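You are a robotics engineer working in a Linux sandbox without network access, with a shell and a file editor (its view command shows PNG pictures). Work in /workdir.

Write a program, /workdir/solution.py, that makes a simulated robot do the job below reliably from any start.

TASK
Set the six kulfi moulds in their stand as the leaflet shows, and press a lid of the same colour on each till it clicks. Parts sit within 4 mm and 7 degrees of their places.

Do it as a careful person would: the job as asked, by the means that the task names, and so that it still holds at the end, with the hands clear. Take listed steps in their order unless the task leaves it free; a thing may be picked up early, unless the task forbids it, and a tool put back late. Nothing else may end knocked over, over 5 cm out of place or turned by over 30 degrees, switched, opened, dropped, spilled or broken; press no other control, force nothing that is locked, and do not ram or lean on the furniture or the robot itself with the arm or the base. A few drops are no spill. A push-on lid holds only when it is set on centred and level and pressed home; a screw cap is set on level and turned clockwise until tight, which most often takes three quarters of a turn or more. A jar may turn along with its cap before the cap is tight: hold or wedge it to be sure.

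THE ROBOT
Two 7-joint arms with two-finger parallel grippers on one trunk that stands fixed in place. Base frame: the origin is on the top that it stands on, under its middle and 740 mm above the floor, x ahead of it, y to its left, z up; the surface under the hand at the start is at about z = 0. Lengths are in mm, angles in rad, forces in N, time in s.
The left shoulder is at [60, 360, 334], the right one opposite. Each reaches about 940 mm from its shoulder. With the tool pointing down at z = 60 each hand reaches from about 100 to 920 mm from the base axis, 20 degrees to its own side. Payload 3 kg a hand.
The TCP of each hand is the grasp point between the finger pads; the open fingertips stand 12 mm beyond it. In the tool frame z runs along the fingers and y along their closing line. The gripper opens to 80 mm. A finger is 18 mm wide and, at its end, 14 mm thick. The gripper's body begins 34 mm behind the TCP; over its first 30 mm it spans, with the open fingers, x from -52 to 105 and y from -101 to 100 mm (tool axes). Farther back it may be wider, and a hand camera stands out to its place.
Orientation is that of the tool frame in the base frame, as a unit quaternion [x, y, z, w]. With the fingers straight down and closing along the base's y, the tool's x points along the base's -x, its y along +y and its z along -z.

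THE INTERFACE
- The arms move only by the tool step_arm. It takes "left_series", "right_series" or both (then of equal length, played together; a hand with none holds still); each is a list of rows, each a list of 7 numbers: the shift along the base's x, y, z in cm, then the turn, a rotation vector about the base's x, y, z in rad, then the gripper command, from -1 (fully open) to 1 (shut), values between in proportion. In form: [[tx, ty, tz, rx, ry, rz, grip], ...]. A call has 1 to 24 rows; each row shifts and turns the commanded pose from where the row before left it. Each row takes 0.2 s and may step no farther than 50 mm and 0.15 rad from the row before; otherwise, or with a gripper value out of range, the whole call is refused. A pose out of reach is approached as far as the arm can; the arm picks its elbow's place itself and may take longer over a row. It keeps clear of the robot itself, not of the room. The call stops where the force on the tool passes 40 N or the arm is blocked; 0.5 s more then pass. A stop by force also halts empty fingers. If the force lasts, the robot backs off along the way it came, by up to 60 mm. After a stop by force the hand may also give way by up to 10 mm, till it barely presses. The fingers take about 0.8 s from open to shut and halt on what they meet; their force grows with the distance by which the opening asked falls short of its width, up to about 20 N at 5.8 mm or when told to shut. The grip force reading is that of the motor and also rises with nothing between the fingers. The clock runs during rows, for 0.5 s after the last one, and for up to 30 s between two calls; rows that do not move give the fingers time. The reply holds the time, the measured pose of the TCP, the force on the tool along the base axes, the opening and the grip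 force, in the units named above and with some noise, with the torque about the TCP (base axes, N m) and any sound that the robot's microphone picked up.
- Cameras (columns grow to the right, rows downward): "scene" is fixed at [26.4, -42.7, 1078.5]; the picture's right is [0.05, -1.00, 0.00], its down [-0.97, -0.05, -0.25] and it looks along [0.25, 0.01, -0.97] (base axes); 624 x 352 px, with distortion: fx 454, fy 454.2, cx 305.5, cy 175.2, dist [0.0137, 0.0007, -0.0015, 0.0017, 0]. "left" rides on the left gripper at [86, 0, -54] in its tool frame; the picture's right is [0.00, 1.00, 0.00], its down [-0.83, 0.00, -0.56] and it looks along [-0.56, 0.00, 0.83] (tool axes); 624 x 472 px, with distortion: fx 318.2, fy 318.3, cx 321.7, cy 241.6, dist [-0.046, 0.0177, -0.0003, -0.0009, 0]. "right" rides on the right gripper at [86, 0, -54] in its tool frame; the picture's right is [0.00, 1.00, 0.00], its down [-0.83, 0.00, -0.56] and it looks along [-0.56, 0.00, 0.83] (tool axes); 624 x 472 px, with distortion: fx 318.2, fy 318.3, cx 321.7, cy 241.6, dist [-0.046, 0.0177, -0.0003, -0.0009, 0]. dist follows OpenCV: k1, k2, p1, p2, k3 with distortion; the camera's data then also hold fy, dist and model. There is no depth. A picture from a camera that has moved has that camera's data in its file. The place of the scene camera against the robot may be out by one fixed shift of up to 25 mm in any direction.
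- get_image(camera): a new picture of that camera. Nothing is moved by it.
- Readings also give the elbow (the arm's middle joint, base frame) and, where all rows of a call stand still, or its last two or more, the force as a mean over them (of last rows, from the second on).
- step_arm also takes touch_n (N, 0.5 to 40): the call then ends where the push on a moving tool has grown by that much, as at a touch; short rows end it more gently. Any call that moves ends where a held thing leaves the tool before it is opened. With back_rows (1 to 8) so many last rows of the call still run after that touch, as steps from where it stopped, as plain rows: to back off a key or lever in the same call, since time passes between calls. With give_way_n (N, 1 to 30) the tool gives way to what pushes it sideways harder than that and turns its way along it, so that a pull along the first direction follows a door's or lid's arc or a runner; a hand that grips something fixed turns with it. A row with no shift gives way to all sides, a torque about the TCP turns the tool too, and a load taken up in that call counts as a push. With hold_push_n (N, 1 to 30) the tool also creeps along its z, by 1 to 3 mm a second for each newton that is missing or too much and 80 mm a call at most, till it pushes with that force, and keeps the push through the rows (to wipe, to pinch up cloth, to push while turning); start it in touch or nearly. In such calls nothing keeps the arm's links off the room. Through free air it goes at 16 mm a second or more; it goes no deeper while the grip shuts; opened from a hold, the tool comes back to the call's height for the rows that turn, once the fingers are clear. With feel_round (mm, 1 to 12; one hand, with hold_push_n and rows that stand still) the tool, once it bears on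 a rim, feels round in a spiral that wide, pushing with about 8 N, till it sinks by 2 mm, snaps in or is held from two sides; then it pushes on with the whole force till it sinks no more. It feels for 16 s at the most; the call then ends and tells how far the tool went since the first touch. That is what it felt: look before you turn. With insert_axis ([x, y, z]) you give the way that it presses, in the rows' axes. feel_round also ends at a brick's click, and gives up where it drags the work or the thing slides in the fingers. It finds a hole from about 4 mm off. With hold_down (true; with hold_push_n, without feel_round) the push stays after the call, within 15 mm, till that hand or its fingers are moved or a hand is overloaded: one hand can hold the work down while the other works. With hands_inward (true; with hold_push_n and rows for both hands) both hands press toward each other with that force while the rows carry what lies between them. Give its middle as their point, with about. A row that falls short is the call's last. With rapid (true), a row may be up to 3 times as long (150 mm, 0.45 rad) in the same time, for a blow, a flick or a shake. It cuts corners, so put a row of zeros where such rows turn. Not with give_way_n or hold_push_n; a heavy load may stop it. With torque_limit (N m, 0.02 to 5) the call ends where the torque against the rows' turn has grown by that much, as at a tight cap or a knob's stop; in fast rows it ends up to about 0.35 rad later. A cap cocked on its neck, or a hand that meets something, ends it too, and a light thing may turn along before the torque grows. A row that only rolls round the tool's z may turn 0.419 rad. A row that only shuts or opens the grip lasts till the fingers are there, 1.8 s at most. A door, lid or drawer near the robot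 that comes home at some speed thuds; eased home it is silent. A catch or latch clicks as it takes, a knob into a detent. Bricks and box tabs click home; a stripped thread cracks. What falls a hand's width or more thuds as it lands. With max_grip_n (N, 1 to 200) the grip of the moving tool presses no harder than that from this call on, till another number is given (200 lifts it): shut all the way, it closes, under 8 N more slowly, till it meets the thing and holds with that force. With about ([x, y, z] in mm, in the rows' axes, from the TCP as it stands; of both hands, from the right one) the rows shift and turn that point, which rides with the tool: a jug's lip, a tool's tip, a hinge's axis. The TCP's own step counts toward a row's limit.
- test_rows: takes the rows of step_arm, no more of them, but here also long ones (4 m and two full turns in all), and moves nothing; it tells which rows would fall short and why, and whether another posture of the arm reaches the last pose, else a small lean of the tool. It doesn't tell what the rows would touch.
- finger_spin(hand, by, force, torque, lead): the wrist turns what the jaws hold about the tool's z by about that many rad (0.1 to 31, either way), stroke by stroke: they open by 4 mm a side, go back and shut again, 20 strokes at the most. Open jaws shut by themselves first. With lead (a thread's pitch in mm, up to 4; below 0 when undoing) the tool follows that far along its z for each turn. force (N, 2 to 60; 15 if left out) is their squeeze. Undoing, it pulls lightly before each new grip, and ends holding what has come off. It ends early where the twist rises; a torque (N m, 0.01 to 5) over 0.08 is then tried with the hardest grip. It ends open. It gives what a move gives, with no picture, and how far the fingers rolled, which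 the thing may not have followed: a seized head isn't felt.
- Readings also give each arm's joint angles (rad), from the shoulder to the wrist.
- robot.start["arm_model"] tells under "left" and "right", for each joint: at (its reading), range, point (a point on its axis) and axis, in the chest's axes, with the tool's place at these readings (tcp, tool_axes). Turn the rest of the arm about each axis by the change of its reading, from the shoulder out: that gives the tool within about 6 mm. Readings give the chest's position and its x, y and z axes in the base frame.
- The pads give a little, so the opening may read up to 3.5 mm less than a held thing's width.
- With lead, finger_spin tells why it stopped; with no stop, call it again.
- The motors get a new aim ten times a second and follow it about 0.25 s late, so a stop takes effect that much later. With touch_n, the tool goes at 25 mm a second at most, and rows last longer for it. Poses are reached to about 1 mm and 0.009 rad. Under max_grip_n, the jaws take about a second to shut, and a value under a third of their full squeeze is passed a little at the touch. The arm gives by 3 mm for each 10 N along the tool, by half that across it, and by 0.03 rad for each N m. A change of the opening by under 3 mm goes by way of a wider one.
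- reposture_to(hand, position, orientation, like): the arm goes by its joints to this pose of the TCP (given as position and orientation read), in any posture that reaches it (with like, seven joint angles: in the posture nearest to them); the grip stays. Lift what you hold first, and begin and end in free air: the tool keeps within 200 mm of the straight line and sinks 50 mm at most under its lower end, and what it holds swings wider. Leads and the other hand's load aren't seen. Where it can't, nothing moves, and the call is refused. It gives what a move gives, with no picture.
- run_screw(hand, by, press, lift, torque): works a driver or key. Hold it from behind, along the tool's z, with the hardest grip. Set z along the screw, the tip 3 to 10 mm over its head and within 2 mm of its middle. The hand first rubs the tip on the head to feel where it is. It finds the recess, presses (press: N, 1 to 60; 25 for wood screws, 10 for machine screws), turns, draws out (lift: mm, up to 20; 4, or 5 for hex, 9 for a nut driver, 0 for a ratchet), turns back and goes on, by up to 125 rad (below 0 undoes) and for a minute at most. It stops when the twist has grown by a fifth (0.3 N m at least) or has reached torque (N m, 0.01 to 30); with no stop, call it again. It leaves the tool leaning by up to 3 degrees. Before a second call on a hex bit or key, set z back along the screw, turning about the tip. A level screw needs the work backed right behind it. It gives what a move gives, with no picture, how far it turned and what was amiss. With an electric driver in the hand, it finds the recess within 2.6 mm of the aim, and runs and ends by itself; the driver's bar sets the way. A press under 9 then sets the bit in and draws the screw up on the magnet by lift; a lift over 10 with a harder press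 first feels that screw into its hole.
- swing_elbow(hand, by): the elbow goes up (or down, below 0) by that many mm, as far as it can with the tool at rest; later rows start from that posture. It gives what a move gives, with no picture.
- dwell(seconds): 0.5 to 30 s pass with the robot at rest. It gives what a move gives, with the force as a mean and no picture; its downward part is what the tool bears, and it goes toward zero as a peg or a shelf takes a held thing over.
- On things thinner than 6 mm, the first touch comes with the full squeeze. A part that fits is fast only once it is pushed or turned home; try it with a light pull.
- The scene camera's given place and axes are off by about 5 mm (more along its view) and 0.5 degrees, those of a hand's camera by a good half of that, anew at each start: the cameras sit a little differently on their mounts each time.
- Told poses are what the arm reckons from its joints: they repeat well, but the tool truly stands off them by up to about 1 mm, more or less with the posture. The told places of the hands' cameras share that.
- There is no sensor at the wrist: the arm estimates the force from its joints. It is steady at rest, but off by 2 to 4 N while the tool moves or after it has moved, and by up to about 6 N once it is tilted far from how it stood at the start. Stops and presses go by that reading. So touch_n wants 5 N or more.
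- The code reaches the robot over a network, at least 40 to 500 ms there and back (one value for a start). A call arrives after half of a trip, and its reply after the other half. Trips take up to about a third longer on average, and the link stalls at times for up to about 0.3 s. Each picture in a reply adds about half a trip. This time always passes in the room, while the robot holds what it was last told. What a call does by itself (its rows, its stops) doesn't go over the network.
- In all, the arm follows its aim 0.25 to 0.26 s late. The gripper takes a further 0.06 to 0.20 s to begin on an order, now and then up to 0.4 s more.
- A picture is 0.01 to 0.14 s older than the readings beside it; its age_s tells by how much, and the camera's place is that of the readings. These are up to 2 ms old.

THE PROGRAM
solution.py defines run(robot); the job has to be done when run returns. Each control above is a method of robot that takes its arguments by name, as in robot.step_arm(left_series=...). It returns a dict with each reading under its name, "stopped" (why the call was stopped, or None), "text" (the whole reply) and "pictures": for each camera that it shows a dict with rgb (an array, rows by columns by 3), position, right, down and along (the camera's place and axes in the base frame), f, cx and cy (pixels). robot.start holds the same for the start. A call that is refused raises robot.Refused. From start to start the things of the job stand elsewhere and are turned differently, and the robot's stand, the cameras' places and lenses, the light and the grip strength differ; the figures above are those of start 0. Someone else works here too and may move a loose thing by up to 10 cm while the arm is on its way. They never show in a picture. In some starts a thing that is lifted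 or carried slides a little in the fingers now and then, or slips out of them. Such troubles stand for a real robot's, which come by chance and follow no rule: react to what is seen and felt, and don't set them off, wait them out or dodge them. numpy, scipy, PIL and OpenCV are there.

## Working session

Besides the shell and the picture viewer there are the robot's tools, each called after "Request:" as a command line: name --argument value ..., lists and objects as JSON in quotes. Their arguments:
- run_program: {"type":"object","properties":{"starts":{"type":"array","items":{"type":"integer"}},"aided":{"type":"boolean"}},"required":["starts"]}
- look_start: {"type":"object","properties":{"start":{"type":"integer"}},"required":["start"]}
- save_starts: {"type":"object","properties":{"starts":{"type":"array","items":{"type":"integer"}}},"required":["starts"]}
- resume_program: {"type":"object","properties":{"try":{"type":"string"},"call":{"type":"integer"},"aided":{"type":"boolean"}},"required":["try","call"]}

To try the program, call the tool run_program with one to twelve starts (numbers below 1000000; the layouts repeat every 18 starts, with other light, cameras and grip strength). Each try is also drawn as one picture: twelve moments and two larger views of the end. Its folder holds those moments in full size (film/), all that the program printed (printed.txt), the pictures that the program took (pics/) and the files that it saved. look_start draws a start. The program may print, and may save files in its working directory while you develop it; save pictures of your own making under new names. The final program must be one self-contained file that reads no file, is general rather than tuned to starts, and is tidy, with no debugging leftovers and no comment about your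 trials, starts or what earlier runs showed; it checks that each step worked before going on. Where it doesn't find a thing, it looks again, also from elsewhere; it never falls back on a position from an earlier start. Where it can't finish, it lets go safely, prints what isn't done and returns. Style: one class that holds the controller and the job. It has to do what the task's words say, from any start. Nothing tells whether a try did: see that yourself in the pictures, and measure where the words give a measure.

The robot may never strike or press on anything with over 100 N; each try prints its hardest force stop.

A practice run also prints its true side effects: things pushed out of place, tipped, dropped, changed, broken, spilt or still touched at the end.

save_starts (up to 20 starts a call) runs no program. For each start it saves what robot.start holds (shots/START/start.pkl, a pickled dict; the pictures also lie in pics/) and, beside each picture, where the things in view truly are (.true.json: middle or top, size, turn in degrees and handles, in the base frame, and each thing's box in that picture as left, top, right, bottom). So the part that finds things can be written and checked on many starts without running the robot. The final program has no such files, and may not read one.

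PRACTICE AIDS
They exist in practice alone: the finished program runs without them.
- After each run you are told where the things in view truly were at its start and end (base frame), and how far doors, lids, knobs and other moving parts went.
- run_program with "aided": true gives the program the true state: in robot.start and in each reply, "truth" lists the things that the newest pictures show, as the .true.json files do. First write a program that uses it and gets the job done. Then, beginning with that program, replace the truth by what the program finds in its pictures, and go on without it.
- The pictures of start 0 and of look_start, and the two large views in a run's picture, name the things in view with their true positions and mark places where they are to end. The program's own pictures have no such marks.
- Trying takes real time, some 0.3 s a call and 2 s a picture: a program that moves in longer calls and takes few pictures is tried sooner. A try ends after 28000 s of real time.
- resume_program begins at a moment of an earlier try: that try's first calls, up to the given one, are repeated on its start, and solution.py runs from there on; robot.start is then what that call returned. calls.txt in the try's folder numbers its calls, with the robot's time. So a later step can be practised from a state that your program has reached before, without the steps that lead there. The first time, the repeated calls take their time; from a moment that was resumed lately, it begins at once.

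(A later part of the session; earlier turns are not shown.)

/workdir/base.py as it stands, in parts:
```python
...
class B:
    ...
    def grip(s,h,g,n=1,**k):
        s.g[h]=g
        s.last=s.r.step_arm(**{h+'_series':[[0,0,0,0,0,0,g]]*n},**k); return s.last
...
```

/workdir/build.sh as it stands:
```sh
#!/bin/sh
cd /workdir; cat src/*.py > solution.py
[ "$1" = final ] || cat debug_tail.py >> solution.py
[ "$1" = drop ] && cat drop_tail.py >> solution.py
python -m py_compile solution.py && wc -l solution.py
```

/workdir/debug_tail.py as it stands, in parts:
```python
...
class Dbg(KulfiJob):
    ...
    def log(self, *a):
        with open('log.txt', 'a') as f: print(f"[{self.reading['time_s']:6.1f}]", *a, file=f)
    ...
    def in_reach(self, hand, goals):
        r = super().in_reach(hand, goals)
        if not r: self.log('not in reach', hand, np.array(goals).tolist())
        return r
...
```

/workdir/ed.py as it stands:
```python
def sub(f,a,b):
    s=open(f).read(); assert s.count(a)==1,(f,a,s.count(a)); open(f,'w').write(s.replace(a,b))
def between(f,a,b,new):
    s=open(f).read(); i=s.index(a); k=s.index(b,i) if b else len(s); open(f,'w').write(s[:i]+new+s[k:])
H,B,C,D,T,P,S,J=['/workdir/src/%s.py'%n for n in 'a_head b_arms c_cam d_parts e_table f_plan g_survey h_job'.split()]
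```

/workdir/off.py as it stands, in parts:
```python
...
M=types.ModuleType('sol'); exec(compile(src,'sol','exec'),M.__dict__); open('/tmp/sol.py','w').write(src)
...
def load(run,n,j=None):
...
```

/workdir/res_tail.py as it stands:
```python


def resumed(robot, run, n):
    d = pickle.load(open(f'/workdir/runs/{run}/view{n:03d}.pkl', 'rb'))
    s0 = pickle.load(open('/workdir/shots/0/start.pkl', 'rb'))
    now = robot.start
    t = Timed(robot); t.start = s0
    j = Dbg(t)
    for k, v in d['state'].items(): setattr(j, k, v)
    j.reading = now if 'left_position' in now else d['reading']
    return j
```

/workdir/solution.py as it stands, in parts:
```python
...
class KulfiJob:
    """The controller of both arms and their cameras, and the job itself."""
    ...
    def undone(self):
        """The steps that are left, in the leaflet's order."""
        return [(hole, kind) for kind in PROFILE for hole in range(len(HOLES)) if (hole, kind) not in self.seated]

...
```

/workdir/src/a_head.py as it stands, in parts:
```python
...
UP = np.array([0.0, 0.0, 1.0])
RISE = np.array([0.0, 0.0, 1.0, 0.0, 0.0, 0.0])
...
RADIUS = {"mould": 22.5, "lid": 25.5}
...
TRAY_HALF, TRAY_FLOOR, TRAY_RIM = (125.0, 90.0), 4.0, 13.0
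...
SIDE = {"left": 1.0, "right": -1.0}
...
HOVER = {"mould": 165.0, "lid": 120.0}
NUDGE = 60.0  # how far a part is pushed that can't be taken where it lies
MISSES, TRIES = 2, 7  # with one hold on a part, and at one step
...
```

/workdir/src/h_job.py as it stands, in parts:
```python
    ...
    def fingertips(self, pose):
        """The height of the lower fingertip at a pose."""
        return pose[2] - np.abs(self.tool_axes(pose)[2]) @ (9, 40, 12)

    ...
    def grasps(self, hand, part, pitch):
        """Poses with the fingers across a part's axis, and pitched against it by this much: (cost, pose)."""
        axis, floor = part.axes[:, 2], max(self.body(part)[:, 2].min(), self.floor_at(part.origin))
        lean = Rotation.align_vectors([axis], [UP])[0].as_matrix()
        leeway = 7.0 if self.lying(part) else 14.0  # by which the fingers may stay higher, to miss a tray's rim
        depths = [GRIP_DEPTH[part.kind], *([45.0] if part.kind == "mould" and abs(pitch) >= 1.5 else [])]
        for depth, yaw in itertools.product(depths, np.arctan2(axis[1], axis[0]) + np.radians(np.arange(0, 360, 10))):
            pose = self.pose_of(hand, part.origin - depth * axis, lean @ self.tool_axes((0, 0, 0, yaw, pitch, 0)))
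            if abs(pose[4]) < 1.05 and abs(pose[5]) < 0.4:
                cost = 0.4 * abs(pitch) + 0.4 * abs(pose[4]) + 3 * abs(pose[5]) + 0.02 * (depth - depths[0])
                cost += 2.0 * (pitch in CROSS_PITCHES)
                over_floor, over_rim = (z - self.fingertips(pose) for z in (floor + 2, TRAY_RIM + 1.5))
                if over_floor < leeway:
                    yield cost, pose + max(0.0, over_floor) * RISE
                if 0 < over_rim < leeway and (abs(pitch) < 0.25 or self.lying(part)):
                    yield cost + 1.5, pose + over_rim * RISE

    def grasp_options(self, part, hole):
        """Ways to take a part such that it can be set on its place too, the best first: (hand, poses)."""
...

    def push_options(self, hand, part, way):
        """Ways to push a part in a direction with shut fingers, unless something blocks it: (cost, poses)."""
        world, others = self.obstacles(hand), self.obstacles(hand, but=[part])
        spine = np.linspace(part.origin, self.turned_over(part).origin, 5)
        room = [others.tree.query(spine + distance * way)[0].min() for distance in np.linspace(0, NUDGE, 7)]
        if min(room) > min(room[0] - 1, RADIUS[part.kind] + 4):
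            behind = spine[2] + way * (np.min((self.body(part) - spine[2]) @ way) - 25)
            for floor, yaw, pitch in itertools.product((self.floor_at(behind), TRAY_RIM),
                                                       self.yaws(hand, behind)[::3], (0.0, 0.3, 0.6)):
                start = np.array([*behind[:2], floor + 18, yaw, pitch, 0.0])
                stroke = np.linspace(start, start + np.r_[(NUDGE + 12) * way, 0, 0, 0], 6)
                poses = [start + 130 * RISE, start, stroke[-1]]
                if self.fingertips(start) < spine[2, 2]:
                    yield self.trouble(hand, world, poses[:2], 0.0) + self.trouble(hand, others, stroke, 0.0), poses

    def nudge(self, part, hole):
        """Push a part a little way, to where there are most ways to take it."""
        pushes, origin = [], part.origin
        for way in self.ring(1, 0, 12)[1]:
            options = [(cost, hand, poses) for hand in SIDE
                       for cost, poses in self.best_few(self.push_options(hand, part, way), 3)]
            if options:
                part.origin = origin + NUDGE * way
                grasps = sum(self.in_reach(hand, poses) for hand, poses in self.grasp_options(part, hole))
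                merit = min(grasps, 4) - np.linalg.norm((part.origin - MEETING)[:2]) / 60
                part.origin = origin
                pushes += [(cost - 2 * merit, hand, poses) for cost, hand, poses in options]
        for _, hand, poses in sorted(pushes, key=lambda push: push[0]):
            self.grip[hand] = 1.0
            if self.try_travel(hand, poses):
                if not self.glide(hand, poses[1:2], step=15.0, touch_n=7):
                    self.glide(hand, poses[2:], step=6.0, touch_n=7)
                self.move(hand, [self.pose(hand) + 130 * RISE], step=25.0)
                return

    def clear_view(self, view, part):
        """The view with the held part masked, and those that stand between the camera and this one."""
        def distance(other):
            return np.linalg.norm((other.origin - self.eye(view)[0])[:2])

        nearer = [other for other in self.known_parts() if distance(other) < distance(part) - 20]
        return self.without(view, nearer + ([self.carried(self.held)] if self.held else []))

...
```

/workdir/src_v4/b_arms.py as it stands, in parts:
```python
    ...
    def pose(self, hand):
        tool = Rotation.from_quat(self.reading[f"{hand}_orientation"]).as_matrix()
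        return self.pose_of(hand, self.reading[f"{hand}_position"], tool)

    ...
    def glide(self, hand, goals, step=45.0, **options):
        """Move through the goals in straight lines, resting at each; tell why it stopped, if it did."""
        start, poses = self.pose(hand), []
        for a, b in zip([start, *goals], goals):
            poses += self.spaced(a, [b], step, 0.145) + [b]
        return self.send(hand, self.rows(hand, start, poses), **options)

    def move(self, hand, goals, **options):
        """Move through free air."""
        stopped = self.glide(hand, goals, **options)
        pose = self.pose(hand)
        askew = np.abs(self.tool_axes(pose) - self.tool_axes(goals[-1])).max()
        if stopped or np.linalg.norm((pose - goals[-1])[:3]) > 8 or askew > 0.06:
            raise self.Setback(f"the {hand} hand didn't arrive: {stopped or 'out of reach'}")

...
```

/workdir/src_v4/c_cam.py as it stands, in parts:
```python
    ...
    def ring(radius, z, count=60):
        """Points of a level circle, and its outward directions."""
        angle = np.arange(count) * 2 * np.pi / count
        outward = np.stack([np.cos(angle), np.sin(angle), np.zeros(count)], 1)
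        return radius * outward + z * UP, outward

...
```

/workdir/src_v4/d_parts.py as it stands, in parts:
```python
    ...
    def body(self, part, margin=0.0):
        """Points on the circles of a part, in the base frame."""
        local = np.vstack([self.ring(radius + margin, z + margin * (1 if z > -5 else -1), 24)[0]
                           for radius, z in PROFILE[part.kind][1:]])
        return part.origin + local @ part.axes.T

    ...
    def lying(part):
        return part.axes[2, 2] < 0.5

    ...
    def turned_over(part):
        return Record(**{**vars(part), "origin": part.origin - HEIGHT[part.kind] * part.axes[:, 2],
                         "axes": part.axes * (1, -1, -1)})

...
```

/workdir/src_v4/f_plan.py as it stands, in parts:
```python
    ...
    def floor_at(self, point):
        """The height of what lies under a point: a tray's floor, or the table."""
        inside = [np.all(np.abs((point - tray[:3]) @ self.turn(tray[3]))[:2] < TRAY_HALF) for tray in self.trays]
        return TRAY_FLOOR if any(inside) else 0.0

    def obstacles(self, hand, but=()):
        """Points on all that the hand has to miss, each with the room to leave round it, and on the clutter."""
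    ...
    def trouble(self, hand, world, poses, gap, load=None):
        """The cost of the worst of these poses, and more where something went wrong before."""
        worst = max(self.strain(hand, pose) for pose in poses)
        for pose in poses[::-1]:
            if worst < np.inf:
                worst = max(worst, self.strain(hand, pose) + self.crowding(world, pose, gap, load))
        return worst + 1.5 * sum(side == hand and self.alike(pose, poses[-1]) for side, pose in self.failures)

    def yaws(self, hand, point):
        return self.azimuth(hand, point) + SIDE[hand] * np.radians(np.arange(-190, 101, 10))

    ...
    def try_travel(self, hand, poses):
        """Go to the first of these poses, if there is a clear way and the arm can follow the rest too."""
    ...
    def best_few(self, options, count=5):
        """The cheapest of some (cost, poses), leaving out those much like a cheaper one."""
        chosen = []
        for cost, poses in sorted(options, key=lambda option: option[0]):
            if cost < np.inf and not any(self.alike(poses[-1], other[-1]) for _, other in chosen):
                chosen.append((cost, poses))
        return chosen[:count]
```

```bash
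cd /workdir && python - <<'EOF'
import glob,re,numpy as np
for f in sorted(glob.glob('runs/0[12-3]*/log.txt')):
    L=open(f).read().split('\n')
    for i,l in enumerate(L):
        m=re.search(r"send (\w+) \d+ \{'touch_n': 9\} \[([^\]]*)\].*gap (\S+)",l)
        if m and float(m[3])>66:
            p=np.array(m[2].split(),float)
            if 23<p[2]<34:
                nxt=[x for x in L[i+1:i+80] if 'send' in x][:2]
                s=[x for x in L[i+1:i+8] if 'sight lid' in x]
                print(f[5:-8],p,'|',re.search(r'\[([^\]]*)\]',s[-1][9:])[1] if s else '','|',[re.search(r'gap \S+.{0,12}',x)[0] for x in nxt])
EOF
```

```text
011_start10 [ 221.7  -285.3    26.4    -2.61    0.      0.  ] |  221.43 -285.25   16.94 | ['gap 48.8  ', 'gap 48.8  ']
011_start10 [ 3.185e+02 -2.889e+02  2.830e+01 -7.000e-01  2.000e-01 -0.000e+00] |  318.6  -290.57   20.07 | ['gap 48.6  ', 'gap 48.6  ']
011_start11 [ 4.030e+02 -2.438e+02  2.650e+01 -7.000e-01  2.000e-01  0.000e+00] |  403.15 -243.65   20.77 | ['gap 49.8  ', 'gap 49.8  ']
011_start11 [ 3.173e+02 -2.430e+02  2.880e+01 -7.100e-01  2.000e-01 -1.000e-02] |  318.36 -243.49   20.71 | ['gap 49.2  ', 'gap 49.2  ']
011_start13 [ 4.136e+02 -1.827e+02  2.840e+01  1.740e+00 -2.000e-01 -0.000e+00] |  412.78 -182.97   20.97 | ['gap 49.3  ', 'gap 49.3  ']
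011_start2 [ 408.6  -227.2    26.9     1.57   -0.     -0.  ] |  409.03 -227.5    20.82 | ['gap 49.2  ', 'gap 49.2  ']
011_start4 [ 581.5  -476.9    29.1     1.75    0.     -0.  ] |  | ['gap 74.6  ', 'gap 78.5  ']
011_start5 [ 3.452e+02  2.702e+02  3.090e+01 -3.500e-01  2.000e-01 -0.000e+00] |  | ['gap 78.4  ', 'gap 78.4  ']
011_start5 [ 3.422e+02  2.668e+02  3.270e+01  1.800e-01  3.500e-01 -0.000e+00] |  | ['gap 78.4  ', 'gap 78.4  ']
011_start5 [3.452e+02 2.593e+02 3.080e+01 5.200e-01 2.000e-01 0.000e+00] |  | ['gap 78.7  ', 'gap 78.4  ']
011_start5 [ 3.369e+02  2.520e+02  3.260e+01 -3.140e+00 -2.000e-01 -0.000e+00] |  | ['gap 77.6  ', 'gap 77.6  ']
011_start5 [ 3.459e+02  2.471e+02  3.230e+01  0.000e+00  9.000e-02 -3.000e-02] | 343.9  246.85  33.15 | ['gap 78.4  ', 'gap 78.4  ']
011_start9 [413.3 -84.4  26.8   0.    0.   -0. ] | 413.63 -83.83  20.89 | ['gap 48.6  ', 'gap 48.6  ']
012_start6 [ 4.020e+02 -2.484e+02  2.770e+01  1.920e+00 -2.000e-01 -0.000e+00] |  403.55 -245.14   17.36 | ['gap 80.2  ', 'gap 77.9  ']
012_start6 [ 4.044e+02 -2.481e+02  2.770e+01  1.400e+00 -2.000e-01 -0.000e+00] |  402.29 -245.01   17.16 | ['gap 80.2  ', 'gap 77.9  ']
012_start6 [ 4.025e+02 -2.481e+02  2.730e+01  1.920e+00 -2.100e-01  1.000e-02] |  404.3  -245.88   18.43 | ['gap 80.2  ', 'gap 77.9  ']
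012_start6 [ 4.039e+02 -2.478e+02  2.800e+01  1.400e+00 -1.900e-01  0.000e+00] |  406.81 -245.05   17.75 | ['gap 80.2  ', 'gap 77.9  ']
014_start14 [ 4.030e+02 -2.933e+02  2.770e+01 -7.000e-01  2.000e-01  0.000e+00] |  402.79 -293.11   20.77 | ['gap 49.3  ', 'gap 49.3  ']
014_start14 [ 4.026e+02 -4.569e+02  2.690e+01 -1.390e+00 -1.000e-02 -0.000e+00] |  402.67 -457.34   21.1  | ['gap 48.6  ', 'gap 48.6  ']
015_start1 [ 4.028e+02 -3.570e+02  2.830e+01  7.000e-01  2.000e-01  0.000e+00] |  402.88 -356.92   20.54 | ['gap 49.0  ', 'gap 49.0  ']
015_start1 [ 4.077e+02 -3.475e+02  2.770e+01  5.200e-01  2.000e-01  0.000e+00] |  408.25 -347.84   20.78 | ['gap 49.2  ', 'gap 49.2  ']
015_start13 [ 4.121e+02 -1.834e+02  2.750e+01  1.750e+00 -2.000e-01  0.000e+00] |  412.7  -182.77   20.85 | ['gap 49.6  ', 'gap 49.6  ']
015_start13 [ 4.139e+02 -1.802e+02  2.810e+01  2.100e+00 -2.100e-01  0.000e+00] |  413.69 -180.06   21.03 | ['gap 49.3  ', 'gap 49.3  ']
015_start9 [413.4 -84.5  26.1   0.   -0.   -0. ] | 413.35 -83.77  21.08 | ['gap 49.8  ', 'gap 49.8  ']
015_start9 [ 2.985e+02 -7.830e+01  2.640e+01  1.570e+00  1.000e-02  0.000e+00] | 298.45 -77.7   21.77 | ['gap 50.2  ', 'gap 50.2  ']
015_start9 [ 2.981e+02 -5.450e+01  2.770e+01  1.570e+00 -1.900e-01 -0.000e+00] | 297.62 -58.74  20.01 | ['gap 80.0  ', 'gap 78.5  ']
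015_start9 [296.   -60.    26.9    1.74   0.    -0.  ] | 296.82 -64.49  20.6  | ['gap 80.0  ', 'gap 78.5  ']
015_start9 [ 2.991e+02 -6.270e+01  2.810e+01  1.390e+00 -2.300e-01  7.000e-02] | 300.13 -59.83  14.25   0.    -0.01 | ['gap 50.0  ', 'gap 50.0  ']
016_start30 [ 491.3 -187.8   26.5   -0.    -0.    -0. ] |  491.13 -188.04   17.61 | ['gap 49.9  ', 'gap 49.9  ']
016_start31 [ 4.132e+02 -1.824e+02  2.780e+01  1.740e+00 -2.000e-01  1.000e-02] |  413.   -181.95   20.69 | ['gap 49.0  ', 'gap 49.0  ']
016_start32 [ 4.030e+02 -2.934e+02  2.750e+01  2.100e+00  2.000e-01  0.000e+00] |  402.56 -292.66   21.04 | ['gap 50.3  ', 'gap 50.3  ']
016_start32 [ 4.033e+02 -4.580e+02  2.780e+01 -1.570e+00 -1.900e-01 -1.000e-02] |  402.78 -457.     20.9  | ['gap 50.3  ', 'gap 50.3  ']
016_start33 [ 415.6  -284.9    26.8     1.57    0.     -0.  ] |  415.51 -283.87   20.59 | ['gap 48.5  ', 'gap 48.5  ']
016_start34 [ 4.027e+02 -9.280e+01  2.860e+01  2.090e+00  2.000e-01 -0.000e+00] | 402.41 -92.64  21.14 | ['gap 48.9  ', 'gap 48.9  ']
016_start35 [ 4.027e+02 -2.409e+02  2.880e+01 -7.000e-01  2.000e-01 -0.000e+00] |  403.18 -240.45   21.   | ['gap 49.0  ', 'gap 49.0  ']
017_start45 [ 4.132e+02 -8.400e+01  2.620e+01 -1.700e-01  0.000e+00  0.000e+00] | 413.37 -83.87  20.76 | ['gap 49.3  ', 'gap 49.3  ']
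017_start46 [ 221.5  -285.     26.5    -2.62   -0.     -0.  ] |  221.26 -285.24   16.86 | ['gap 48.7  ', 'gap 48.7  ']
017_start46 [ 3.171e+02 -2.909e+02  2.790e+01 -7.000e-01  2.000e-01 -0.000e+00] |  317.21 -290.51   21.11 | ['gap 48.7  ', 'gap 48.7  ']
017_start47 [ 4.035e+02 -2.435e+02  2.710e+01 -7.000e-01  2.000e-01  0.000e+00] |  403.98 -243.09   20.63 | ['gap 49.6  ', 'gap 49.6  ']
017_start47 [ 3.179e+02 -2.427e+02  2.770e+01  2.270e+00 -2.100e-01  1.000e-02] |  318.01 -242.83   21.02 | ['gap 49.3  ', 'gap 49.3  ']
017_start48 [ 5.244e+02 -3.848e+02  2.980e+01  5.200e-01 -2.000e-01 -1.000e-02] |  | ['gap 64.9  ', 'gap 77.9  ']
017_start49 [ 4.132e+02 -1.824e+02  2.830e+01  1.750e+00 -2.000e-01 -0.000e+00] |  413.09 -182.61   20.84 | ['gap 49.2  ', 'gap 49.2  ']
017_start50 [ 4.024e+02 -2.929e+02  2.860e+01 -7.000e-01  2.000e-01 -0.000e+00] |  402.7  -292.75   20.87 | ['gap 48.9  ', 'gap 48.9  ']
017_start50 [ 4.028e+02 -4.570e+02  2.840e+01 -1.390e+00 -1.900e-01 -0.000e+00] |  402.65 -457.     20.76 | ['gap 48.7  ', 'gap 48.7  ']
017_start51 [ 416.1  -284.4    27.      1.57    0.      0.  ] |  416.53 -284.57   20.87 | ['gap 48.9  ', 'gap 48.9  ']
017_start52 [ 4.022e+02 -9.240e+01  2.840e+01  2.090e+00  2.000e-01 -0.000e+00] | 402.75 -92.18  20.93 | ['gap 49.0  ', 'gap 49.0  ']
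017_start53 [ 4.030e+02 -2.402e+02  2.760e+01 -7.000e-01  2.000e-01  0.000e+00] |  404.1  -240.37   20.28 | ['gap 49.5  ', 'gap 49.5  ']
017_start55 [ 4.028e+02 -3.560e+02  2.760e+01  7.000e-01  2.000e-01  0.000e+00] |  403.15 -356.21   20.58 | ['gap 49.6  ', 'gap 49.6  ']
023_start56 [ 409.1  -227.7    26.1     1.74    0.      0.  ] |  408.8  -226.96   21.01 | ['gap 49.9  ', 'gap 49.9  ']
023_start63 [ 4.141e+02 -8.400e+01  2.630e+01 -1.700e-01 -0.000e+00 -1.000e-02] | 413.72 -84.06  21.2  | ['gap 49.9  ', 'gap 49.9  ']
023_start64 [ 2.222e+02 -2.848e+02  2.700e+01 -2.620e+00 -1.000e-02 -0.000e+00] |  221.98 -285.68   16.84 | ['gap 49.0  ', 'gap 49.0  ']
023_start64 [ 3.167e+02 -2.900e+02  2.810e+01 -7.000e-01  1.900e-01  0.000e+00] |  317.51 -289.5    20.55 | ['gap 49.0  ', 'gap 49.0  ']
023_start65 [ 4.027e+02 -2.431e+02  2.790e+01 -7.000e-01  2.000e-01 -0.000e+00] |  402.88 -243.13   20.88 | ['gap 49.5  ', 'gap 49.5  ']
023_start65 [ 3.180e+02 -2.418e+02  2.750e+01  2.270e+00 -2.000e-01 -0.000e+00] |  317.69 -242.     20.96 | ['gap 49.5  ', 'gap 49.5  ']
023_start67 [ 4.140e+02 -1.822e+02  2.810e+01  1.740e+00 -2.000e-01  0.000e+00] |  413.83 -182.41   20.78 | ['gap 49.5  ', 'gap 49.2  ']
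024_start68 [ 4.032e+02 -2.930e+02  2.810e+01 -7.000e-01  2.000e-01  0.000e+00] |  403.34 -293.17   20.98 | ['gap 49.0  ', 'gap 49.0  ']
024_start68 [ 4.034e+02 -4.577e+02  2.770e+01 -1.390e+00 -2.000e-01  0.000e+00] |  403.23 -457.45   21.12 | ['gap 49.1  ', 'gap 49.1  ']
024_start69 [ 415.9  -284.8    26.5     1.57    0.      0.  ] |  415.57 -284.2    21.09 | ['gap 49.4  ', 'gap 49.4  ']
024_start70 [ 4.026e+02 -9.270e+01  2.820e+01  2.090e+00  2.000e-01  0.000e+00] | 402.61 -92.39  21.35 | ['gap 48.8  ', 'gap 48.8  ']
024_start71 [ 4.023e+02 -2.402e+02  2.730e+01 -7.000e-01  2.000e-01 -0.000e+00] |  403.76 -240.57   20.47 | ['gap 49.3  ', 'gap 49.3  ']
024_start73 [ 4.022e+02 -3.572e+02  2.840e+01 -1.400e+00 -2.000e-01  0.000e+00] |  402.15 -357.38   21.24 | ['gap 49.0  ', 'gap 48.8  ']
024_start74 [ 409.2  -227.3    26.3     1.57    0.      0.  ] |  409.28 -227.05   20.73 | ['gap 49.1  ', 'gap 49.1  ']
026_start81 [ 4.135e+02 -8.440e+01  2.670e+01 -1.800e-01  0.000e+00  0.000e+00] | 414.05 -84.16  20.97 | ['gap 49.2  ', 'gap 49.2  ']
026_start81 [ 237.1 -101.1   27.2    1.4    0.     0. ] |  237.29 -101.44   17.29 | ['gap 48.6  ', 'gap 48.6  ']
028_start100 [ 2.226e+02 -2.851e+02  2.690e+01 -2.620e+00  1.000e-02 -0.000e+00] |  221.49 -285.05   17.12 | ['gap 48.8  ', 'gap 48.8  ']
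028_start100 [ 3.166e+02 -2.897e+02  2.800e+01 -7.000e-01  2.000e-01 -0.000e+00] |  316.6  -290.2    20.94 | ['gap 48.8  ', 'gap 48.8  ']
028_start101 [ 4.024e+02 -2.435e+02  2.750e+01  2.090e+00  2.000e-01 -0.000e+00] |  402.5  -243.34   20.98 | ['gap 49.0  ', 'gap 49.0  ']
028_start101 [ 3.176e+02 -2.426e+02  2.800e+01  2.270e+00 -2.000e-01  0.000e+00] |  317.86 -243.78   20.89 | ['gap 48.8  ', 'gap 48.8  ']
028_start103 [ 4.136e+02 -1.827e+02  2.810e+01  1.740e+00 -2.000e-01  0.000e+00] |  413.65 -183.33   21.12 | ['gap 49.2  ', 'gap 49.2  ']
028_start92 [ 408.8  -228.1    25.6     1.74   -0.     -0.  ] |  408.43 -227.39   20.94 | ['gap 49.7  ', 'gap 49.7  ']
028_start99 [ 4.131e+02 -8.440e+01  2.640e+01 -1.700e-01  0.000e+00  0.000e+00] | 413.08 -84.56  21.05 | ['gap 49.3  ', 'gap 49.3  ']
032_start200 [ 408.3  -227.6    26.9     1.75   -0.      0.  ] |  408.2  -227.29   21.21 | ['gap 49.0  ', 'gap 49.0  ']
032_start200 [ 1.962e+02 -1.349e+02  3.030e+01  1.700e-01  3.500e-01 -0.000e+00] |  | ['gap 79.7  ', 'gap 78.5  ']
032_start200 [ 5.216e+02 -1.560e+02  2.860e+01  1.700e-01 -2.000e-01  0.000e+00] |  521.64 -155.52   17.01 | ['gap 0.0  stopped in', 'gap 79.7  ']
032_start201 [ 4.319e+02 -1.039e+02  2.400e+01 -8.200e-01  4.000e-02 -1.600e-01] |  432.91 -106.77   18.62    0.      0.   | ['gap 50.0  ', 'gap 50.0  ']
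032_start202 [352.2   21.1   30.3   -1.52  -0.55  -0.  ] | 352.87  16.66  25.81   0.     0.   | ['gap 49.5  ', 'gap 49.5  ']
032_start203 [ 3.168e+02 -3.011e+02  2.830e+01 -5.200e-01  2.000e-01 -0.000e+00] |  317.1  -301.32   20.16 | ['gap 50.0  ', 'gap 50.0  ']
032_start204 [ 4.689e+02 -2.774e+02  2.760e+01  0.000e+00  2.000e-01 -1.000e-02] |  471.33 -276.79   17.27 | ['gap 79.5  ', 'gap 78.0  ']
032_start207 [ 4.131e+02 -8.360e+01  2.640e+01 -1.800e-01 -0.000e+00 -0.000e+00] | 413.43 -83.61  20.81 | ['gap 49.3  ', 'gap 49.3  ']
032_start207 [ 236.8 -101.7   26.6   -0.    -0.    -0. ] |  237.68 -101.92   16.66 | ['gap 48.6  ', 'gap 48.6  ']
032_start207 [238.2  -92.7   27.     1.58   0.    -0.  ] | 238.38 -93.01  16.96 | ['gap 48.6  ', 'gap 48.6  ']
032_start207 [338.6  -12.6   29.    -1.46   0.55  -0.  ] | 338.28 -10.02  24.87   0.     0.   | ['gap 50.4  ', 'gap 50.4  ']
032_start208 [ 221.1  -284.3    26.7    -2.62    0.     -0.  ] |  221.21 -285.12   16.96 | ['gap 48.7  ', 'gap 48.7  ']
032_start208 [ 3.170e+02 -2.902e+02  2.750e+01 -7.000e-01  2.000e-01  0.000e+00] |  317.66 -290.2    20.6  | ['gap 49.5  ', 'gap 0.0  stopped in']
```

```bash
cd /workdir && python - <<'EOF'
from ed import *
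sub(H, "NUDGE = 60.0  # how far a part is pushed that can't be taken where it lies", "NUDGES = (60.0, 130.0, 200.0)  # how far a part may be pushed that can't be taken where it lies")
sub(J, "leeway = 7.0 if self.lying(part) else 14.0  #", "leeway = 7.0 if self.lying(part) else 12.5  #")
between(J, "    def push_options(", "    def clear_view(", '''    def push_options(self, hand, part, way, distance):
        """Ways to push a part along with shut fingers, unless something blocks it: (cost, poses)."""
        world, others = self.obstacles(hand), self.obstacles(hand, but=[part])
        spine = np.linspace(part.origin, self.turned_over(part).origin, 5)
        shifts = np.arange(0, distance + 15, 12)[:, None] * way
        room = others.tree.query(spine + shifts[:, None])[0].min(1)
        if room.min() > min(room[0] - 3, RADIUS[part.kind] + 4):
            behind = spine[2] + way * (np.min((self.body(part) - spine[2]) @ way) - 25)
            for floor, yaw, pitch in itertools.product((self.floor_at(behind), TRAY_RIM), self.yaws(hand, behind)[::2],
                                                       (0.0, -0.25, 0.3, 0.6)):
                stroke = np.array([(*(behind + shift)[:2], floor + 18, yaw, pitch, 0.0) for shift in shifts])
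                poses = [stroke[0] + 130 * RISE, stroke[0], stroke[-1]]
                if self.fingertips(stroke[0]) < spine[2, 2]:
                    yield self.trouble(hand, world, poses[:2], 0.0) + self.trouble(hand, others, stroke, 0.0), poses

    def nudge(self, part, hole):
        """Push a part to a place near by at which it can be taken."""
        pushes, origin = [], part.origin
        for way in self.ring(1, 0, 12)[1]:
            for distance in NUDGES:
                options = [(cost, hand, poses) for hand in SIDE
                           for cost, poses in self.best_few(self.push_options(hand, part, way, distance), 3)]
                part.origin = origin + distance * way
                grasps = options and sum(self.in_reach(*option) for option in self.grasp_options(part, hole))
                part.origin = origin
                if grasps:
                    pushes += [(cost + distance / 30 - min(grasps, 4), hand, poses) for cost, hand, poses in options]
                    break
        for _, hand, poses in sorted(pushes, key=lambda push: push[0]):
            self.grip[hand] = 1.0
            if self.try_travel(hand, poses):
                if not self.glide(hand, poses[1:2], step=15.0, touch_n=7):
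                    self.glide(hand, poses[2:], step=6.0, touch_n=7)
                self.move(hand, [self.pose(hand) + 130 * RISE], step=25.0)
                return

''')
EOF
awk 'length > 120' src/*.py
grep -n "NUDGE\|look [0-9]* left\|survey" runs/032_start205/log.txt | cut -c1-50 | awk -F'[][]' '$2>495 && $2<830' | tr '\n' ';'; echo; awk '$2>495 && $2<505 || $2>795 && $2<808' runs/032_start205/calls.txt | tr '\n' ';'; echo;  grep -n "NUDGE\|look [0-9]* left\|survey" runs/032_start200/log.txt | cut -c1-50 | awk -F'[][]' '$2>1435 && $2<1490' | tr '\n' ';'; echo; awk '$2>1438 && $2<1450' runs/032_start200/calls.txt | tr '\n' ';'
```

```text
1099:[ 501.5] survey 111 [('mould', 'pink', [501, ;1101:[ 501.5] NUDGE mould green [496.32 -85.22  24;1112:[ 556.8] look 77 left;1114:[ 559.6] look 78 left;1116:[ 561.8] look 79 left;1118:[ 564.5] look 80 left;1326:[ 578.0] survey 127 [('mould', 'pink', [501, ;1329:[ 610.9] look 85 left;1334:[ 616.4] look 86 left;1341:[ 624.3] look 87 left;1350:[ 635.1] look 88 left;1354:[ 640.3] look 89 left;1358:[ 643.5] look 90 left;1362:[ 650.5] look 91 left;1373:[ 666.2] look 92 left;1375:[ 668.9] look 93 left;1377:[ 671.1] look 94 left;1379:[ 673.9] look 95 left;1636:[ 687.5] survey 97 [('lid', 'green', [363, -1;1638:[ 687.5] NUDGE mould green [497.02 -27.53  17;1643:[ 721.2] look 100 left;1645:[ 724.0] look 101 left;1647:[ 726.2] look 102 left;1649:[ 729.0] look 103 left;2149:[ 738.7] survey 102 [('lid', 'yellow', [354, ;2152:[ 772.9] look 108 left;2156:[ 779.7] look 109 left;2162:[ 792.0] look 110 left;2171:[ 803.3] look 111 left;2174:[ 803.3] NUDGE mould green [495.75 -31.48  24;2181:[ 822.8] look 112 left;2183:[ 825.6] look 113 left;2185:[ 827.8] look 114 left;
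243 495.2 s step_arm;244 495.4 s get_image;245 497.4 s step_arm;246 497.6 s get_image;247 500.0 s step_arm;248 500.2 s get_image;249 501.5 s step_arm;358 795.3 s step_arm;359 797.9 s step_arm;360 799.9 s step_arm;361 801.6 s step_arm;362 803.3 s step_arm;363 803.6 s get_image;
835:[1442.2] look 179 left;838:[1442.2] NUDGE lid pink [ 516.07 -134.67   16.;846:[1461.0] look 180 left;848:[1464.4] look 181 left;850:[1467.0] look 182 left;852:[1470.1] look 183 left;864:[1485.0] survey 56 [('lid', 'pink', [515, -135;866:[1485.0] NUDGE lid pink [ 515.37 -135.1    16.;
608 1439.2 s step_arm;609 1440.5 s step_arm;610 1442.2 s step_arm;611 1442.7 s get_image;612 1448.5 s step_arm;613 1449.9 s step_arm;
```

```bash
cd /workdir && cat > x1.py <<'EOF'

def run(robot):
    t = robot.start['time_s']
    j = resumed(robot, *(('032_start205', 77) if t < 600 else ('032_start205', 112) if t < 900 else ('032_start200', 180)))
    j.robot.start = {**j.robot.start, 'arm_model': robot.start['arm_model']}
    j.clicked = {h for h, k in j.seated if k == 'lid'}
    t0 = time.time()
    if t < 1000:
        j.undone = lambda: [s for s in KulfiJob.undone(j) if s == (4, 'mould')]
    j.run()
    print(time.time() - t0)
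EOF
./build.sh; cat res_tail.py x1.py >> solution.py
```

```text
1531 solution.py
```

Request:
resume_program --try "032_start205" --call 363

```text
start 205: the program ran to its end; ended at 1175 s after 142 calls; force stops 0; side effects: none; picture: runs/033_start205/film.png
truly, at the start (base frame, mm): kulfi stand middle [264.0, 11.0, 23.0], turned 172.0 degrees; yellow kulfi mould middle [219.0, 276.0, 39.0], turned 17.0 degrees; green kulfi mould middle [401.0, 354.0, 43.0], turned 90.0 degrees; pink kulfi mould middle [319.0, 196.0, 43.0], turned 90.0 degrees; pink kulfi mould middle [502.0, 335.0, 39.0], turned 71.0 degrees; green kulfi mould middle [451.0, -2.0, 39.0], turned -72.0 degrees; yellow kulfi mould middle [381.0, 269.0, 43.0], turned -112.0 degrees; yellow mould lid middle [354.0, -370.0, 12.0], turned -51.0 degrees; green mould lid middle [215.0, -404.0, 8.0], turned 105.0 degrees; pink mould lid middle [619.0, -237.0, 8.0], turned -99.0 degrees; pink mould lid middle [519.0, -366.0, 8.0], turned 101.0 degrees; green mould lid middle [364.0, -123.0, 8.0], turned -176.0 degrees; yellow mould lid middle [343.0, -280.0, 12.0], turned 117.0 degrees; kulfi leaflet middle [608.0, 43.0, 133.0], turned -89.0 degrees; stone mortar middle [700.0, -440.0, 45.0], turned -90.0 degrees; lid middle [690.0, -590.0, 126.0], turned -90.0 degrees
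truly, at the end (base frame, mm): kulfi stand middle [264.0, 11.0, 23.0], turned 172.0 degrees; yellow kulfi mould middle [332.0, -35.0, 46.0], turned 158.0 degrees; green kulfi mould middle [269.0, 47.0, 46.0], turned 14.0 degrees; pink kulfi mould middle [340.0, 38.0, 46.0], turned 144.0 degrees; pink kulfi mould middle [188.0, -13.0, 46.0], turned 50.0 degrees; green kulfi mould middle [492.0, 8.0, 19.0], turned -166.0 degrees; yellow kulfi mould middle [197.0, 56.0, 46.0], turned -108.0 degrees; yellow mould lid middle [354.0, -370.0, 12.0], turned -51.0 degrees; green mould lid middle [215.0, -404.0, 8.0], turned 105.0 degrees; pink mould lid middle [619.0, -237.0, 8.0], turned -99.0 degrees; pink mould lid middle [519.0, -366.0, 8.0], turned 101.0 degrees; green mould lid middle [364.0, -123.0, 8.0], turned -176.0 degrees; yellow mould lid middle [343.0, -280.0, 12.0], turned 117.0 degrees; teal t-shirt middle [369.0, -568.0, 32.0], its own corners (two of the hem, then the upper outer ends) [[365.0, -489.0, 1.0], [373.0, -561.0, 1.0], [271.0, -617.0, 1.0], [446.0, -513.0, 1.0]], the middle of its top edge [347.0, -652.0, 5.0], 20% lying open; red checked cloth middle [302.0, 570.0, 24.0], its own corners [[383.0, 573.0, 1.0], [331.0, 473.0, 1.0], [215.0, 457.0, 18.0], [347.0, 616.0, 1.0]], 21% lying open; yellow dishcloth middle [490.0, 556.0, 18.0], its own corners [[447.0, 566.0, 6.0], [490.0, 481.0, 1.0], [544.0, 589.0, 6.0], [499.0, 669.0, 2.0]], 25% lying open
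NUDGE mould green [495.73 -31.    19.81] [ 0.11 -0.99  0.06]
At the mould of the front middle hole: no loose green mould could be taken where it lay.
NUDGE mould green [496.77 -30.03  19.89] [ 0.11 -0.99  0.09]
At the mould of the front middle hole: no loose green mould could be taken where it lay.
NUDGE mould green [495.47 -31.21  23.42] [ 0.1  -0.99  0.11]
At the mould of the front middle hole: no loose green mould could be taken where it lay.
NUDGE mould green [496.32 -30.83  22.66] [ 0.11 -0.99  0.1 ]
At the mould of the front middle hole: no loose green mould could be taken where it lay.
NUDGE mould green [496.37 -30.46  20.26] [ 0.11 -0.99  0.1 ]
At the mould of the front middle hole: no loose green mould could be taken where it lay.
NUDGE mould green [496.68 -30.3   19.86] [ 0.11 -0.99  0.09]
At the mould of the front middle hole: no loose green mould could be taken where it lay.
NUDGE mould green [496.02 -33.41  19.83] [ 0.11 -0.99  0.01]
At the mould of the front middle hole: no loose green mould could be taken where it lay.
Not done: the mould of the front middle hole.
553.472323179245
```

```bash
cd /workdir && cat > t70.py <<'EOF'
from off import *
import sys
j,v=load(sys.argv[1],int(sys.argv[2])); kind,colour,hole=sys.argv[3],sys.argv[4],int(sys.argv[5])
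part=[p for p in j.parts if (p.kind,p.colour)==(kind,colour)][0]
print(part.origin,part.axes[:,2],j.leaflet.values,j.stand)
o=part.origin
for way in j.ring(1,0,12)[1]:
  for d in M.NUDGES:
    t=time.time()
    out=[]
    for h in M.SIDE:
        op=list(j.push_options(h,part,way,d)); ok=[x for x in op if x[0]<np.inf]
        out.append((len(op),len(ok),round(min([x[0] for x in ok],default=0),1)))
    g=None
    if any(x[0] for x in out):
        part.origin=o+d*way; g=len(j.grasp_options(part,hole)); part.origin=o
        print(way,d,out,g,round(time.time()-t,1))
EOF
python t70.py 032_start205 112 mould green 4; python t70.py 032_start205 77 mould green 4; python t70.py 032_start200 180 lid pink 5
```

```text
[495.75 -31.48  24.31] [ 0.11 -0.99  0.11] [513.79  40.19   0.01] [264.52  11.23  46.    -0.14]
[0. 1. 0.] 60.0 [(120, 0, 0), (120, 0, 0)] 0 1.1
[0. 1. 0.] 130.0 [(120, 0, 0), (120, 0, 0)] 0 1.2
[0. 1. 0.] 200.0 [(120, 0, 0), (120, 0, 0)] 0 1.3
[-0.5   0.87  0.  ] 60.0 [(120, 0, 0), (120, 0, 0)] 0 1.3
[-0.87  0.5   0.  ] 60.0 [(120, 0, 0), (120, 0, 0)] 0 1.1
[-1.  0.  0.] 60.0 [(120, 0, 0), (120, 0, 0)] 0 1.1
[-0.87 -0.5   0.  ] 60.0 [(120, 0, 0), (120, 0, 0)] 0 1.1
[-0.5  -0.87  0.  ] 60.0 [(120, 0, 0), (120, 0, 0)] 0 1.0
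[-0. -1.  0.] 60.0 [(120, 0, 0), (120, 0, 0)] 0 0.9
[-0. -1.  0.] 130.0 [(120, 0, 0), (120, 0, 0)] 0 1.0
[-0. -1.  0.] 200.0 [(120, 0, 0), (120, 0, 0)] 3 1.3
[496.32 -85.22  24.23] [ 0.37 -0.92  0.11] [514.25  34.77   0.01] [263.98  10.    46.    -0.14]
[0. 1. 0.] 60.0 [(120, 3, np.float64(2.0)), (120, 1, np.float64(3.4))] 0 1.3
[0. 1. 0.] 130.0 [(120, 1, np.float64(4.2)), (120, 1, np.float64(4.1))] 0 1.5
[-0.5   0.87  0.  ] 60.0 [(120, 0, 0), (120, 0, 0)] 0 1.6
[-0.87 -0.5   0.  ] 60.0 [(120, 0, 0), (120, 0, 0)] 0 1.9
[-0. -1.  0.] 60.0 [(120, 0, 0), (120, 0, 0)] 0 1.4
[ 516.07 -134.67   16.5 ] [0. 0. 1.] [557.62 -34.19  -0.05] [364.13 -44.22  46.    -1.48]
[0. 1. 0.] 60.0 [(60, 0, 0), (60, 0, 0)] 0 3.3
[0. 1. 0.] 130.0 [(60, 0, 0), (60, 0, 0)] 0 3.5
[0. 1. 0.] 200.0 [(60, 0, 0), (60, 0, 0)] 2 3.5
[-0.5   0.87  0.  ] 60.0 [(60, 0, 0), (60, 0, 0)] 0 2.9
[-0.5  -0.87  0.  ] 60.0 [(60, 0, 0), (60, 0, 0)] 4 3.9
[-0. -1.  0.] 60.0 [(60, 0, 0), (60, 0, 0)] 2 2.1
[-0. -1.  0.] 130.0 [(60, 0, 0), (60, 0, 0)] 4 1.9
[-0. -1.  0.] 200.0 [(60, 0, 0), (60, 0, 0)] 5 2.8
```

```bash
cd /workdir && python - <<'EOF'
from ed import *
between(J, "            behind = spine[2] + way", "    def nudge(", '''            behind = spine[2] + way * (np.min((self.body(part) - spine[2]) @ way) - 25)
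            for aside, floor, yaw, pitch in itertools.product((0.0, 14.0, -14.0), (self.floor_at(behind), TRAY_RIM),
                                                              self.yaws(hand, behind)[::2], (0.0, -0.25, 0.3, 0.6)):
                line = behind + aside * np.cross(UP, way) + shifts
                stroke = np.array([(x, y, floor + 18, yaw, pitch, 0.0) for x, y, _ in line])
                poses = [stroke[0] + 130 * RISE, stroke[0], stroke[-1]]
                if self.fingertips(stroke[0]) < spine[2, 2] and self.trouble(hand, world, poses[:2], 0.0) < np.inf:
                    yield self.trouble(hand, others, stroke, 0.0) + abs(aside) / 10, poses

''')
EOF
python t70.py 032_start205 112 mould green 4; python t70.py 032_start205 77 mould green 4; python t70.py 032_start200 180 lid pink 5
```

```text
[495.75 -31.48  24.31] [ 0.11 -0.99  0.11] [513.79  40.19   0.01] [264.52  11.23  46.    -0.14]
[0. 1. 0.] 60.0 [(2, 1, np.float64(3.9)), (2, 1, np.float64(3.8))] 0 1.4
[0. 1. 0.] 130.0 [(2, 0, 0), (2, 0, 0)] 0 1.4
[0. 1. 0.] 200.0 [(2, 0, 0), (2, 0, 0)] 0 1.5
[-0. -1.  0.] 60.0 [(1, 0, 0), (1, 0, 0)] 0 1.0
[-0. -1.  0.] 130.0 [(1, 0, 0), (1, 0, 0)] 0 1.2
[-0. -1.  0.] 200.0 [(1, 0, 0), (1, 0, 0)] 3 1.3
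[496.32 -85.22  24.23] [ 0.37 -0.92  0.11] [514.25  34.77   0.01] [263.98  10.    46.    -0.14]
[0. 1. 0.] 60.0 [(22, 7, np.float64(1.3)), (16, 5, np.float64(1.3))] 0 1.4
[0. 1. 0.] 130.0 [(22, 2, np.float64(2.1)), (16, 2, np.float64(2.1))] 0 1.3
[-0. -1.  0.] 60.0 [(1, 1, np.float64(4.5)), (2, 2, np.float64(3.9))] 0 1.2
[ 516.07 -134.67   16.5 ] [0. 0. 1.] [557.62 -34.19  -0.05] [364.13 -44.22  46.    -1.48]
[0. 1. 0.] 60.0 [(3, 0, 0), (2, 0, 0)] 0 2.6
[0. 1. 0.] 130.0 [(3, 0, 0), (2, 0, 0)] 0 2.4
[0. 1. 0.] 200.0 [(3, 0, 0), (2, 0, 0)] 2 2.8
```

```bash
cd /workdir && python - <<'EOF'
from ed import *
sub(H, "NUDGES = (60.0, 130.0, 200.0)  # how far a part may be pushed that can't be taken where it lies", "NUDGE = 60.0  # how far a part is pushed that can't be taken where it lies")
between(J, "    def push_options(", "    def clear_view(", '''    def push_options(self, hand, part, way):
        """Ways to push a part along with shut fingers, unless something blocks it: (cost, poses)."""
        world, others = self.obstacles(hand), self.obstacles(hand, but=[part])
        spine = np.linspace(part.origin, self.turned_over(part).origin, 5)
        shifts = np.linspace(0, NUDGE + 12, 7)[:, None] * way
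        room = others.tree.query(spine + shifts[:, None])[0].min(1)
        if room.min() > min(room[0] - 3, RADIUS[part.kind] + 4):
            behind = spine[2] + way * (np.min((self.body(part) - spine[2]) @ way) - 25)
            for floor, yaw, pitch in itertools.product((self.floor_at(behind), TRAY_RIM), self.yaws(hand, behind)[::2],
                                                       (0.0, -0.25, 0.3, 0.6)):
                stroke = np.array([(x, y, floor + 18, yaw, pitch, 0.0) for x, y, _ in behind + shifts])
                poses = [stroke[0] + 130 * RISE, stroke[0], stroke[-1]]
                if self.fingertips(stroke[0]) < spine[2, 2]:
                    yield self.trouble(hand, world, poses[:2], 0.0) + self.trouble(hand, others, stroke, 0.0), poses

    def nudge(self, part, hole):
        """Push a part a little way, to where it can be taken."""
        pushes, origin = [], part.origin
        for way in self.ring(1, 0, 12)[1]:
            options = [(cost, hand, poses) for hand in SIDE
                       for cost, poses in self.best_few(self.push_options(hand, part, way), 3)]
            if options:
                part.origin = origin + NUDGE * way
                grasps = sum(self.in_reach(*option) for option in self.grasp_options(part, hole))
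                part.origin = origin
                pushes += [(cost - min(grasps, 4), hand, poses) for cost, hand, poses in options if grasps]
        for _, hand, poses in sorted(pushes, key=lambda push: push[0]):
            self.grip[hand] = 1.0
            if self.try_travel(hand, poses):
                if not self.glide(hand, poses[1:2], step=15.0, touch_n=7):
                    self.glide(hand, poses[2:], step=6.0, touch_n=7)
                self.move(hand, [self.pose(hand) + 130 * RISE], step=25.0)
                return

''')
EOF
awk 'length > 120' src/*.py
grep -n "NUDGE\|look [0-9]* left\|survey" runs/032_start206/log.txt | cut -c1-50 | awk -F'[][]' '$2>540 && $2<580' | tr '\n' ';'; echo; awk '$2>543 && $2<550' runs/032_start206/calls.txt | tr '\n' ';'
```

```text
567:[ 546.5] NUDGE mould pink [231.11 295.9   21.2;580:[ 575.6] look 86 left;582:[ 578.2] look 87 left;584:[ 579.9] look 88 left;
288 545.5 s step_arm;289 546.5 s step_arm;290 546.7 s test_rows;291 546.8 s test_rows;
```

```bash
cd /workdir && cat > x1.py <<'EOF'

def run(robot):
    t = robot.start['time_s']
    j = resumed(robot, *(('028_start93', 45) if t < 400 else ('032_start206', 86)))
    j.robot.start = {**j.robot.start, 'arm_model': robot.start['arm_model']}
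    j.clicked = {h for h, k in j.seated if k == 'lid'}
    j.undone = lambda: [s for s in KulfiJob.undone(j) if s[1] == 'mould']
    j.run()
EOF
./build.sh; cat res_tail.py x1.py >> solution.py
```

```text
1529 solution.py
```

Request:
resume_program --try "028_start93" --call 165

```text
start 93: the program ran to its end; ended at 491 s after 111 calls; force stops 0; side effects: none; picture: runs/034_start93/film.png
truly, at the start (base frame, mm): kulfi stand middle [262.0, -57.0, 23.0], turned -1.0 degrees; yellow kulfi mould middle [214.0, 106.0, 39.0], turned -36.0 degrees; green kulfi mould middle [504.0, 336.0, 39.0], turned 63.0 degrees; pink kulfi mould middle [322.0, 131.0, 43.0], turned 90.0 degrees; pink kulfi mould middle [383.0, 249.0, 43.0], turned 14.0 degrees; green kulfi mould middle [401.0, 154.0, 43.0], turned 99.0 degrees; yellow kulfi mould middle [230.0, 238.0, 39.0], turned 27.0 degrees; yellow mould lid middle [481.0, -406.0, 8.0], turned -121.0 degrees; green mould lid middle [436.0, -126.0, 8.0], turned 86.0 degrees; pink mould lid middle [412.0, -323.0, 12.0], turned 162.0 degrees; pink mould lid middle [441.0, -35.0, 8.0], turned 134.0 degrees; green mould lid middle [222.0, -326.0, 8.0], turned -112.0 degrees; yellow mould lid middle [379.0, -399.0, 12.0], turned -84.0 degrees; kulfi leaflet middle [641.0, -98.0, 133.0], turned -84.0 degrees; small grey tray middle [360.0, -325.0, 7.0], turned -90.0 degrees; stone mortar middle [700.0, -490.0, 45.0], turned -90.0 degrees
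truly, at the end (base frame, mm): kulfi stand middle [262.0, -57.0, 23.0], turned -1.0 degrees; yellow kulfi mould middle [190.0, -19.0, 46.0], turned -17.0 degrees; green kulfi mould middle [262.0, -92.0, 46.0], turned -23.0 degrees; pink kulfi mould middle [334.0, -22.0, 46.0], turned 25.0 degrees; pink kulfi mould middle [190.0, -92.0, 46.0], turned -100.0 degrees; green kulfi mould middle [263.0, -21.0, 46.0], turned 147.0 degrees; yellow kulfi mould middle [334.0, -95.0, 46.0], turned 107.0 degrees; yellow mould lid middle [481.0, -406.0, 8.0], turned -121.0 degrees; green mould lid middle [436.0, -126.0, 8.0], turned 86.0 degrees; pink mould lid middle [412.0, -323.0, 12.0], turned 162.0 degrees; pink mould lid middle [441.0, -35.0, 8.0], turned 134.0 degrees; green mould lid middle [222.0, -326.0, 8.0], turned -112.0 degrees; yellow mould lid middle [379.0, -399.0, 12.0], turned -84.0 degrees; red checked cloth middle [302.0, 520.0, 24.0], its own corners [[383.0, 523.0, 1.0], [331.0, 423.0, 1.0], [215.0, 407.0, 18.0], [347.0, 566.0, 1.0]], 21% lying open; yellow dishcloth middle [490.0, 506.0, 18.0], its own corners [[447.0, 516.0, 6.0], [490.0, 431.0, 1.0], [544.0, 539.0, 6.0], [499.0, 619.0, 2.0]], 25% lying open; small grey tray middle [360.0, -325.0, 7.0], turned -90.0 degrees
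NUDGE mould yellow [239.95 309.46  21.34] [0.15 0.98 0.12]
At the mould of the front right hole: no loose yellow mould could be taken where it lay.
All six moulds are in the stand with their lids on.
```

Request:
resume_program --try "032_start206" --call 289

```text
start 206: the program ran to its end; ended at 693 s after 85 calls; force stops 0; side effects: none; picture: runs/035_start206/film.png
truly, at the start (base frame, mm): kulfi stand middle [387.0, -7.0, 23.0], turned -84.0 degrees; yellow kulfi mould middle [384.0, 303.0, 43.0], turned 65.0 degrees; green kulfi mould middle [215.0, 133.0, 39.0], turned -41.0 degrees; pink kulfi mould middle [210.0, 15.0, 39.0], turned 105.0 degrees; pink kulfi mould middle [223.0, 390.0, 39.0], turned -109.0 degrees; green kulfi mould middle [358.0, 198.0, 43.0], turned -157.0 degrees; yellow kulfi mould middle [502.0, 399.0, 39.0], turned -43.0 degrees; yellow mould lid middle [519.0, -464.0, 8.0], turned -118.0 degrees; green mould lid middle [362.0, -342.0, 12.0], turned -147.0 degrees; pink mould lid middle [234.0, -253.0, 8.0], turned 166.0 degrees; pink mould lid middle [235.0, -352.0, 8.0], turned 58.0 degrees; green mould lid middle [281.0, -431.0, 8.0], turned 175.0 degrees; yellow mould lid middle [541.0, -318.0, 8.0], turned -127.0 degrees; kulfi leaflet middle [644.0, 44.0, 133.0], turned -87.0 degrees; stone mortar middle [700.0, -440.0, 45.0], turned -90.0 degrees; small grey tray middle [360.0, -275.0, 7.0], turned -90.0 degrees
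truly, at the end (base frame, mm): kulfi stand middle [387.0, -7.0, 23.0], turned -84.0 degrees; yellow kulfi mould middle [414.0, 69.0, 46.0], turned -44.0 degrees; green kulfi mould middle [423.0, -3.0, 46.0], turned 64.0 degrees; pink kulfi mould middle [431.0, -73.0, 46.0], turned 135.0 degrees; pink kulfi mould middle [341.0, 61.0, 46.0], turned -50.0 degrees; green kulfi mould middle [350.0, -11.0, 46.0], turned -70.0 degrees; yellow kulfi mould middle [358.0, -82.0, 46.0], turned -40.0 degrees; yellow mould lid middle [519.0, -464.0, 8.0], turned -118.0 degrees; green mould lid middle [362.0, -342.0, 12.0], turned -147.0 degrees; pink mould lid middle [234.0, -253.0, 8.0], turned 166.0 degrees; pink mould lid middle [235.0, -352.0, 8.0], turned 58.0 degrees; green mould lid middle [281.0, -431.0, 8.0], turned 175.0 degrees; yellow mould lid middle [541.0, -318.0, 8.0], turned -127.0 degrees; teal t-shirt middle [369.0, -568.0, 32.0], its own corners (two of the hem, then the upper outer ends) [[365.0, -489.0, 1.0], [373.0, -561.0, 1.0], [271.0, -617.0, 1.0], [446.0, -513.0, 1.0]], the middle of its top edge [347.0, -652.0, 5.0], 20% lying open; red checked cloth middle [302.0, 570.0, 24.0], its own corners [[383.0, 573.0, 1.0], [331.0, 473.0, 1.0], [215.0, 457.0, 18.0], [347.0, 616.0, 1.0]], 21% lying open; yellow dishcloth middle [490.0, 556.0, 18.0], its own corners [[447.0, 566.0, 6.0], [490.0, 481.0, 1.0], [544.0, 589.0, 6.0], [499.0, 669.0, 2.0]], 25% lying open
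NUDGE mould pink [230.82 295.52  22.9 ] [ 0.08 -0.99  0.1 ]
At the mould of the front left hole: no loose pink mould could be taken where it lay.
All six moulds are in the stand with their lids on.
```

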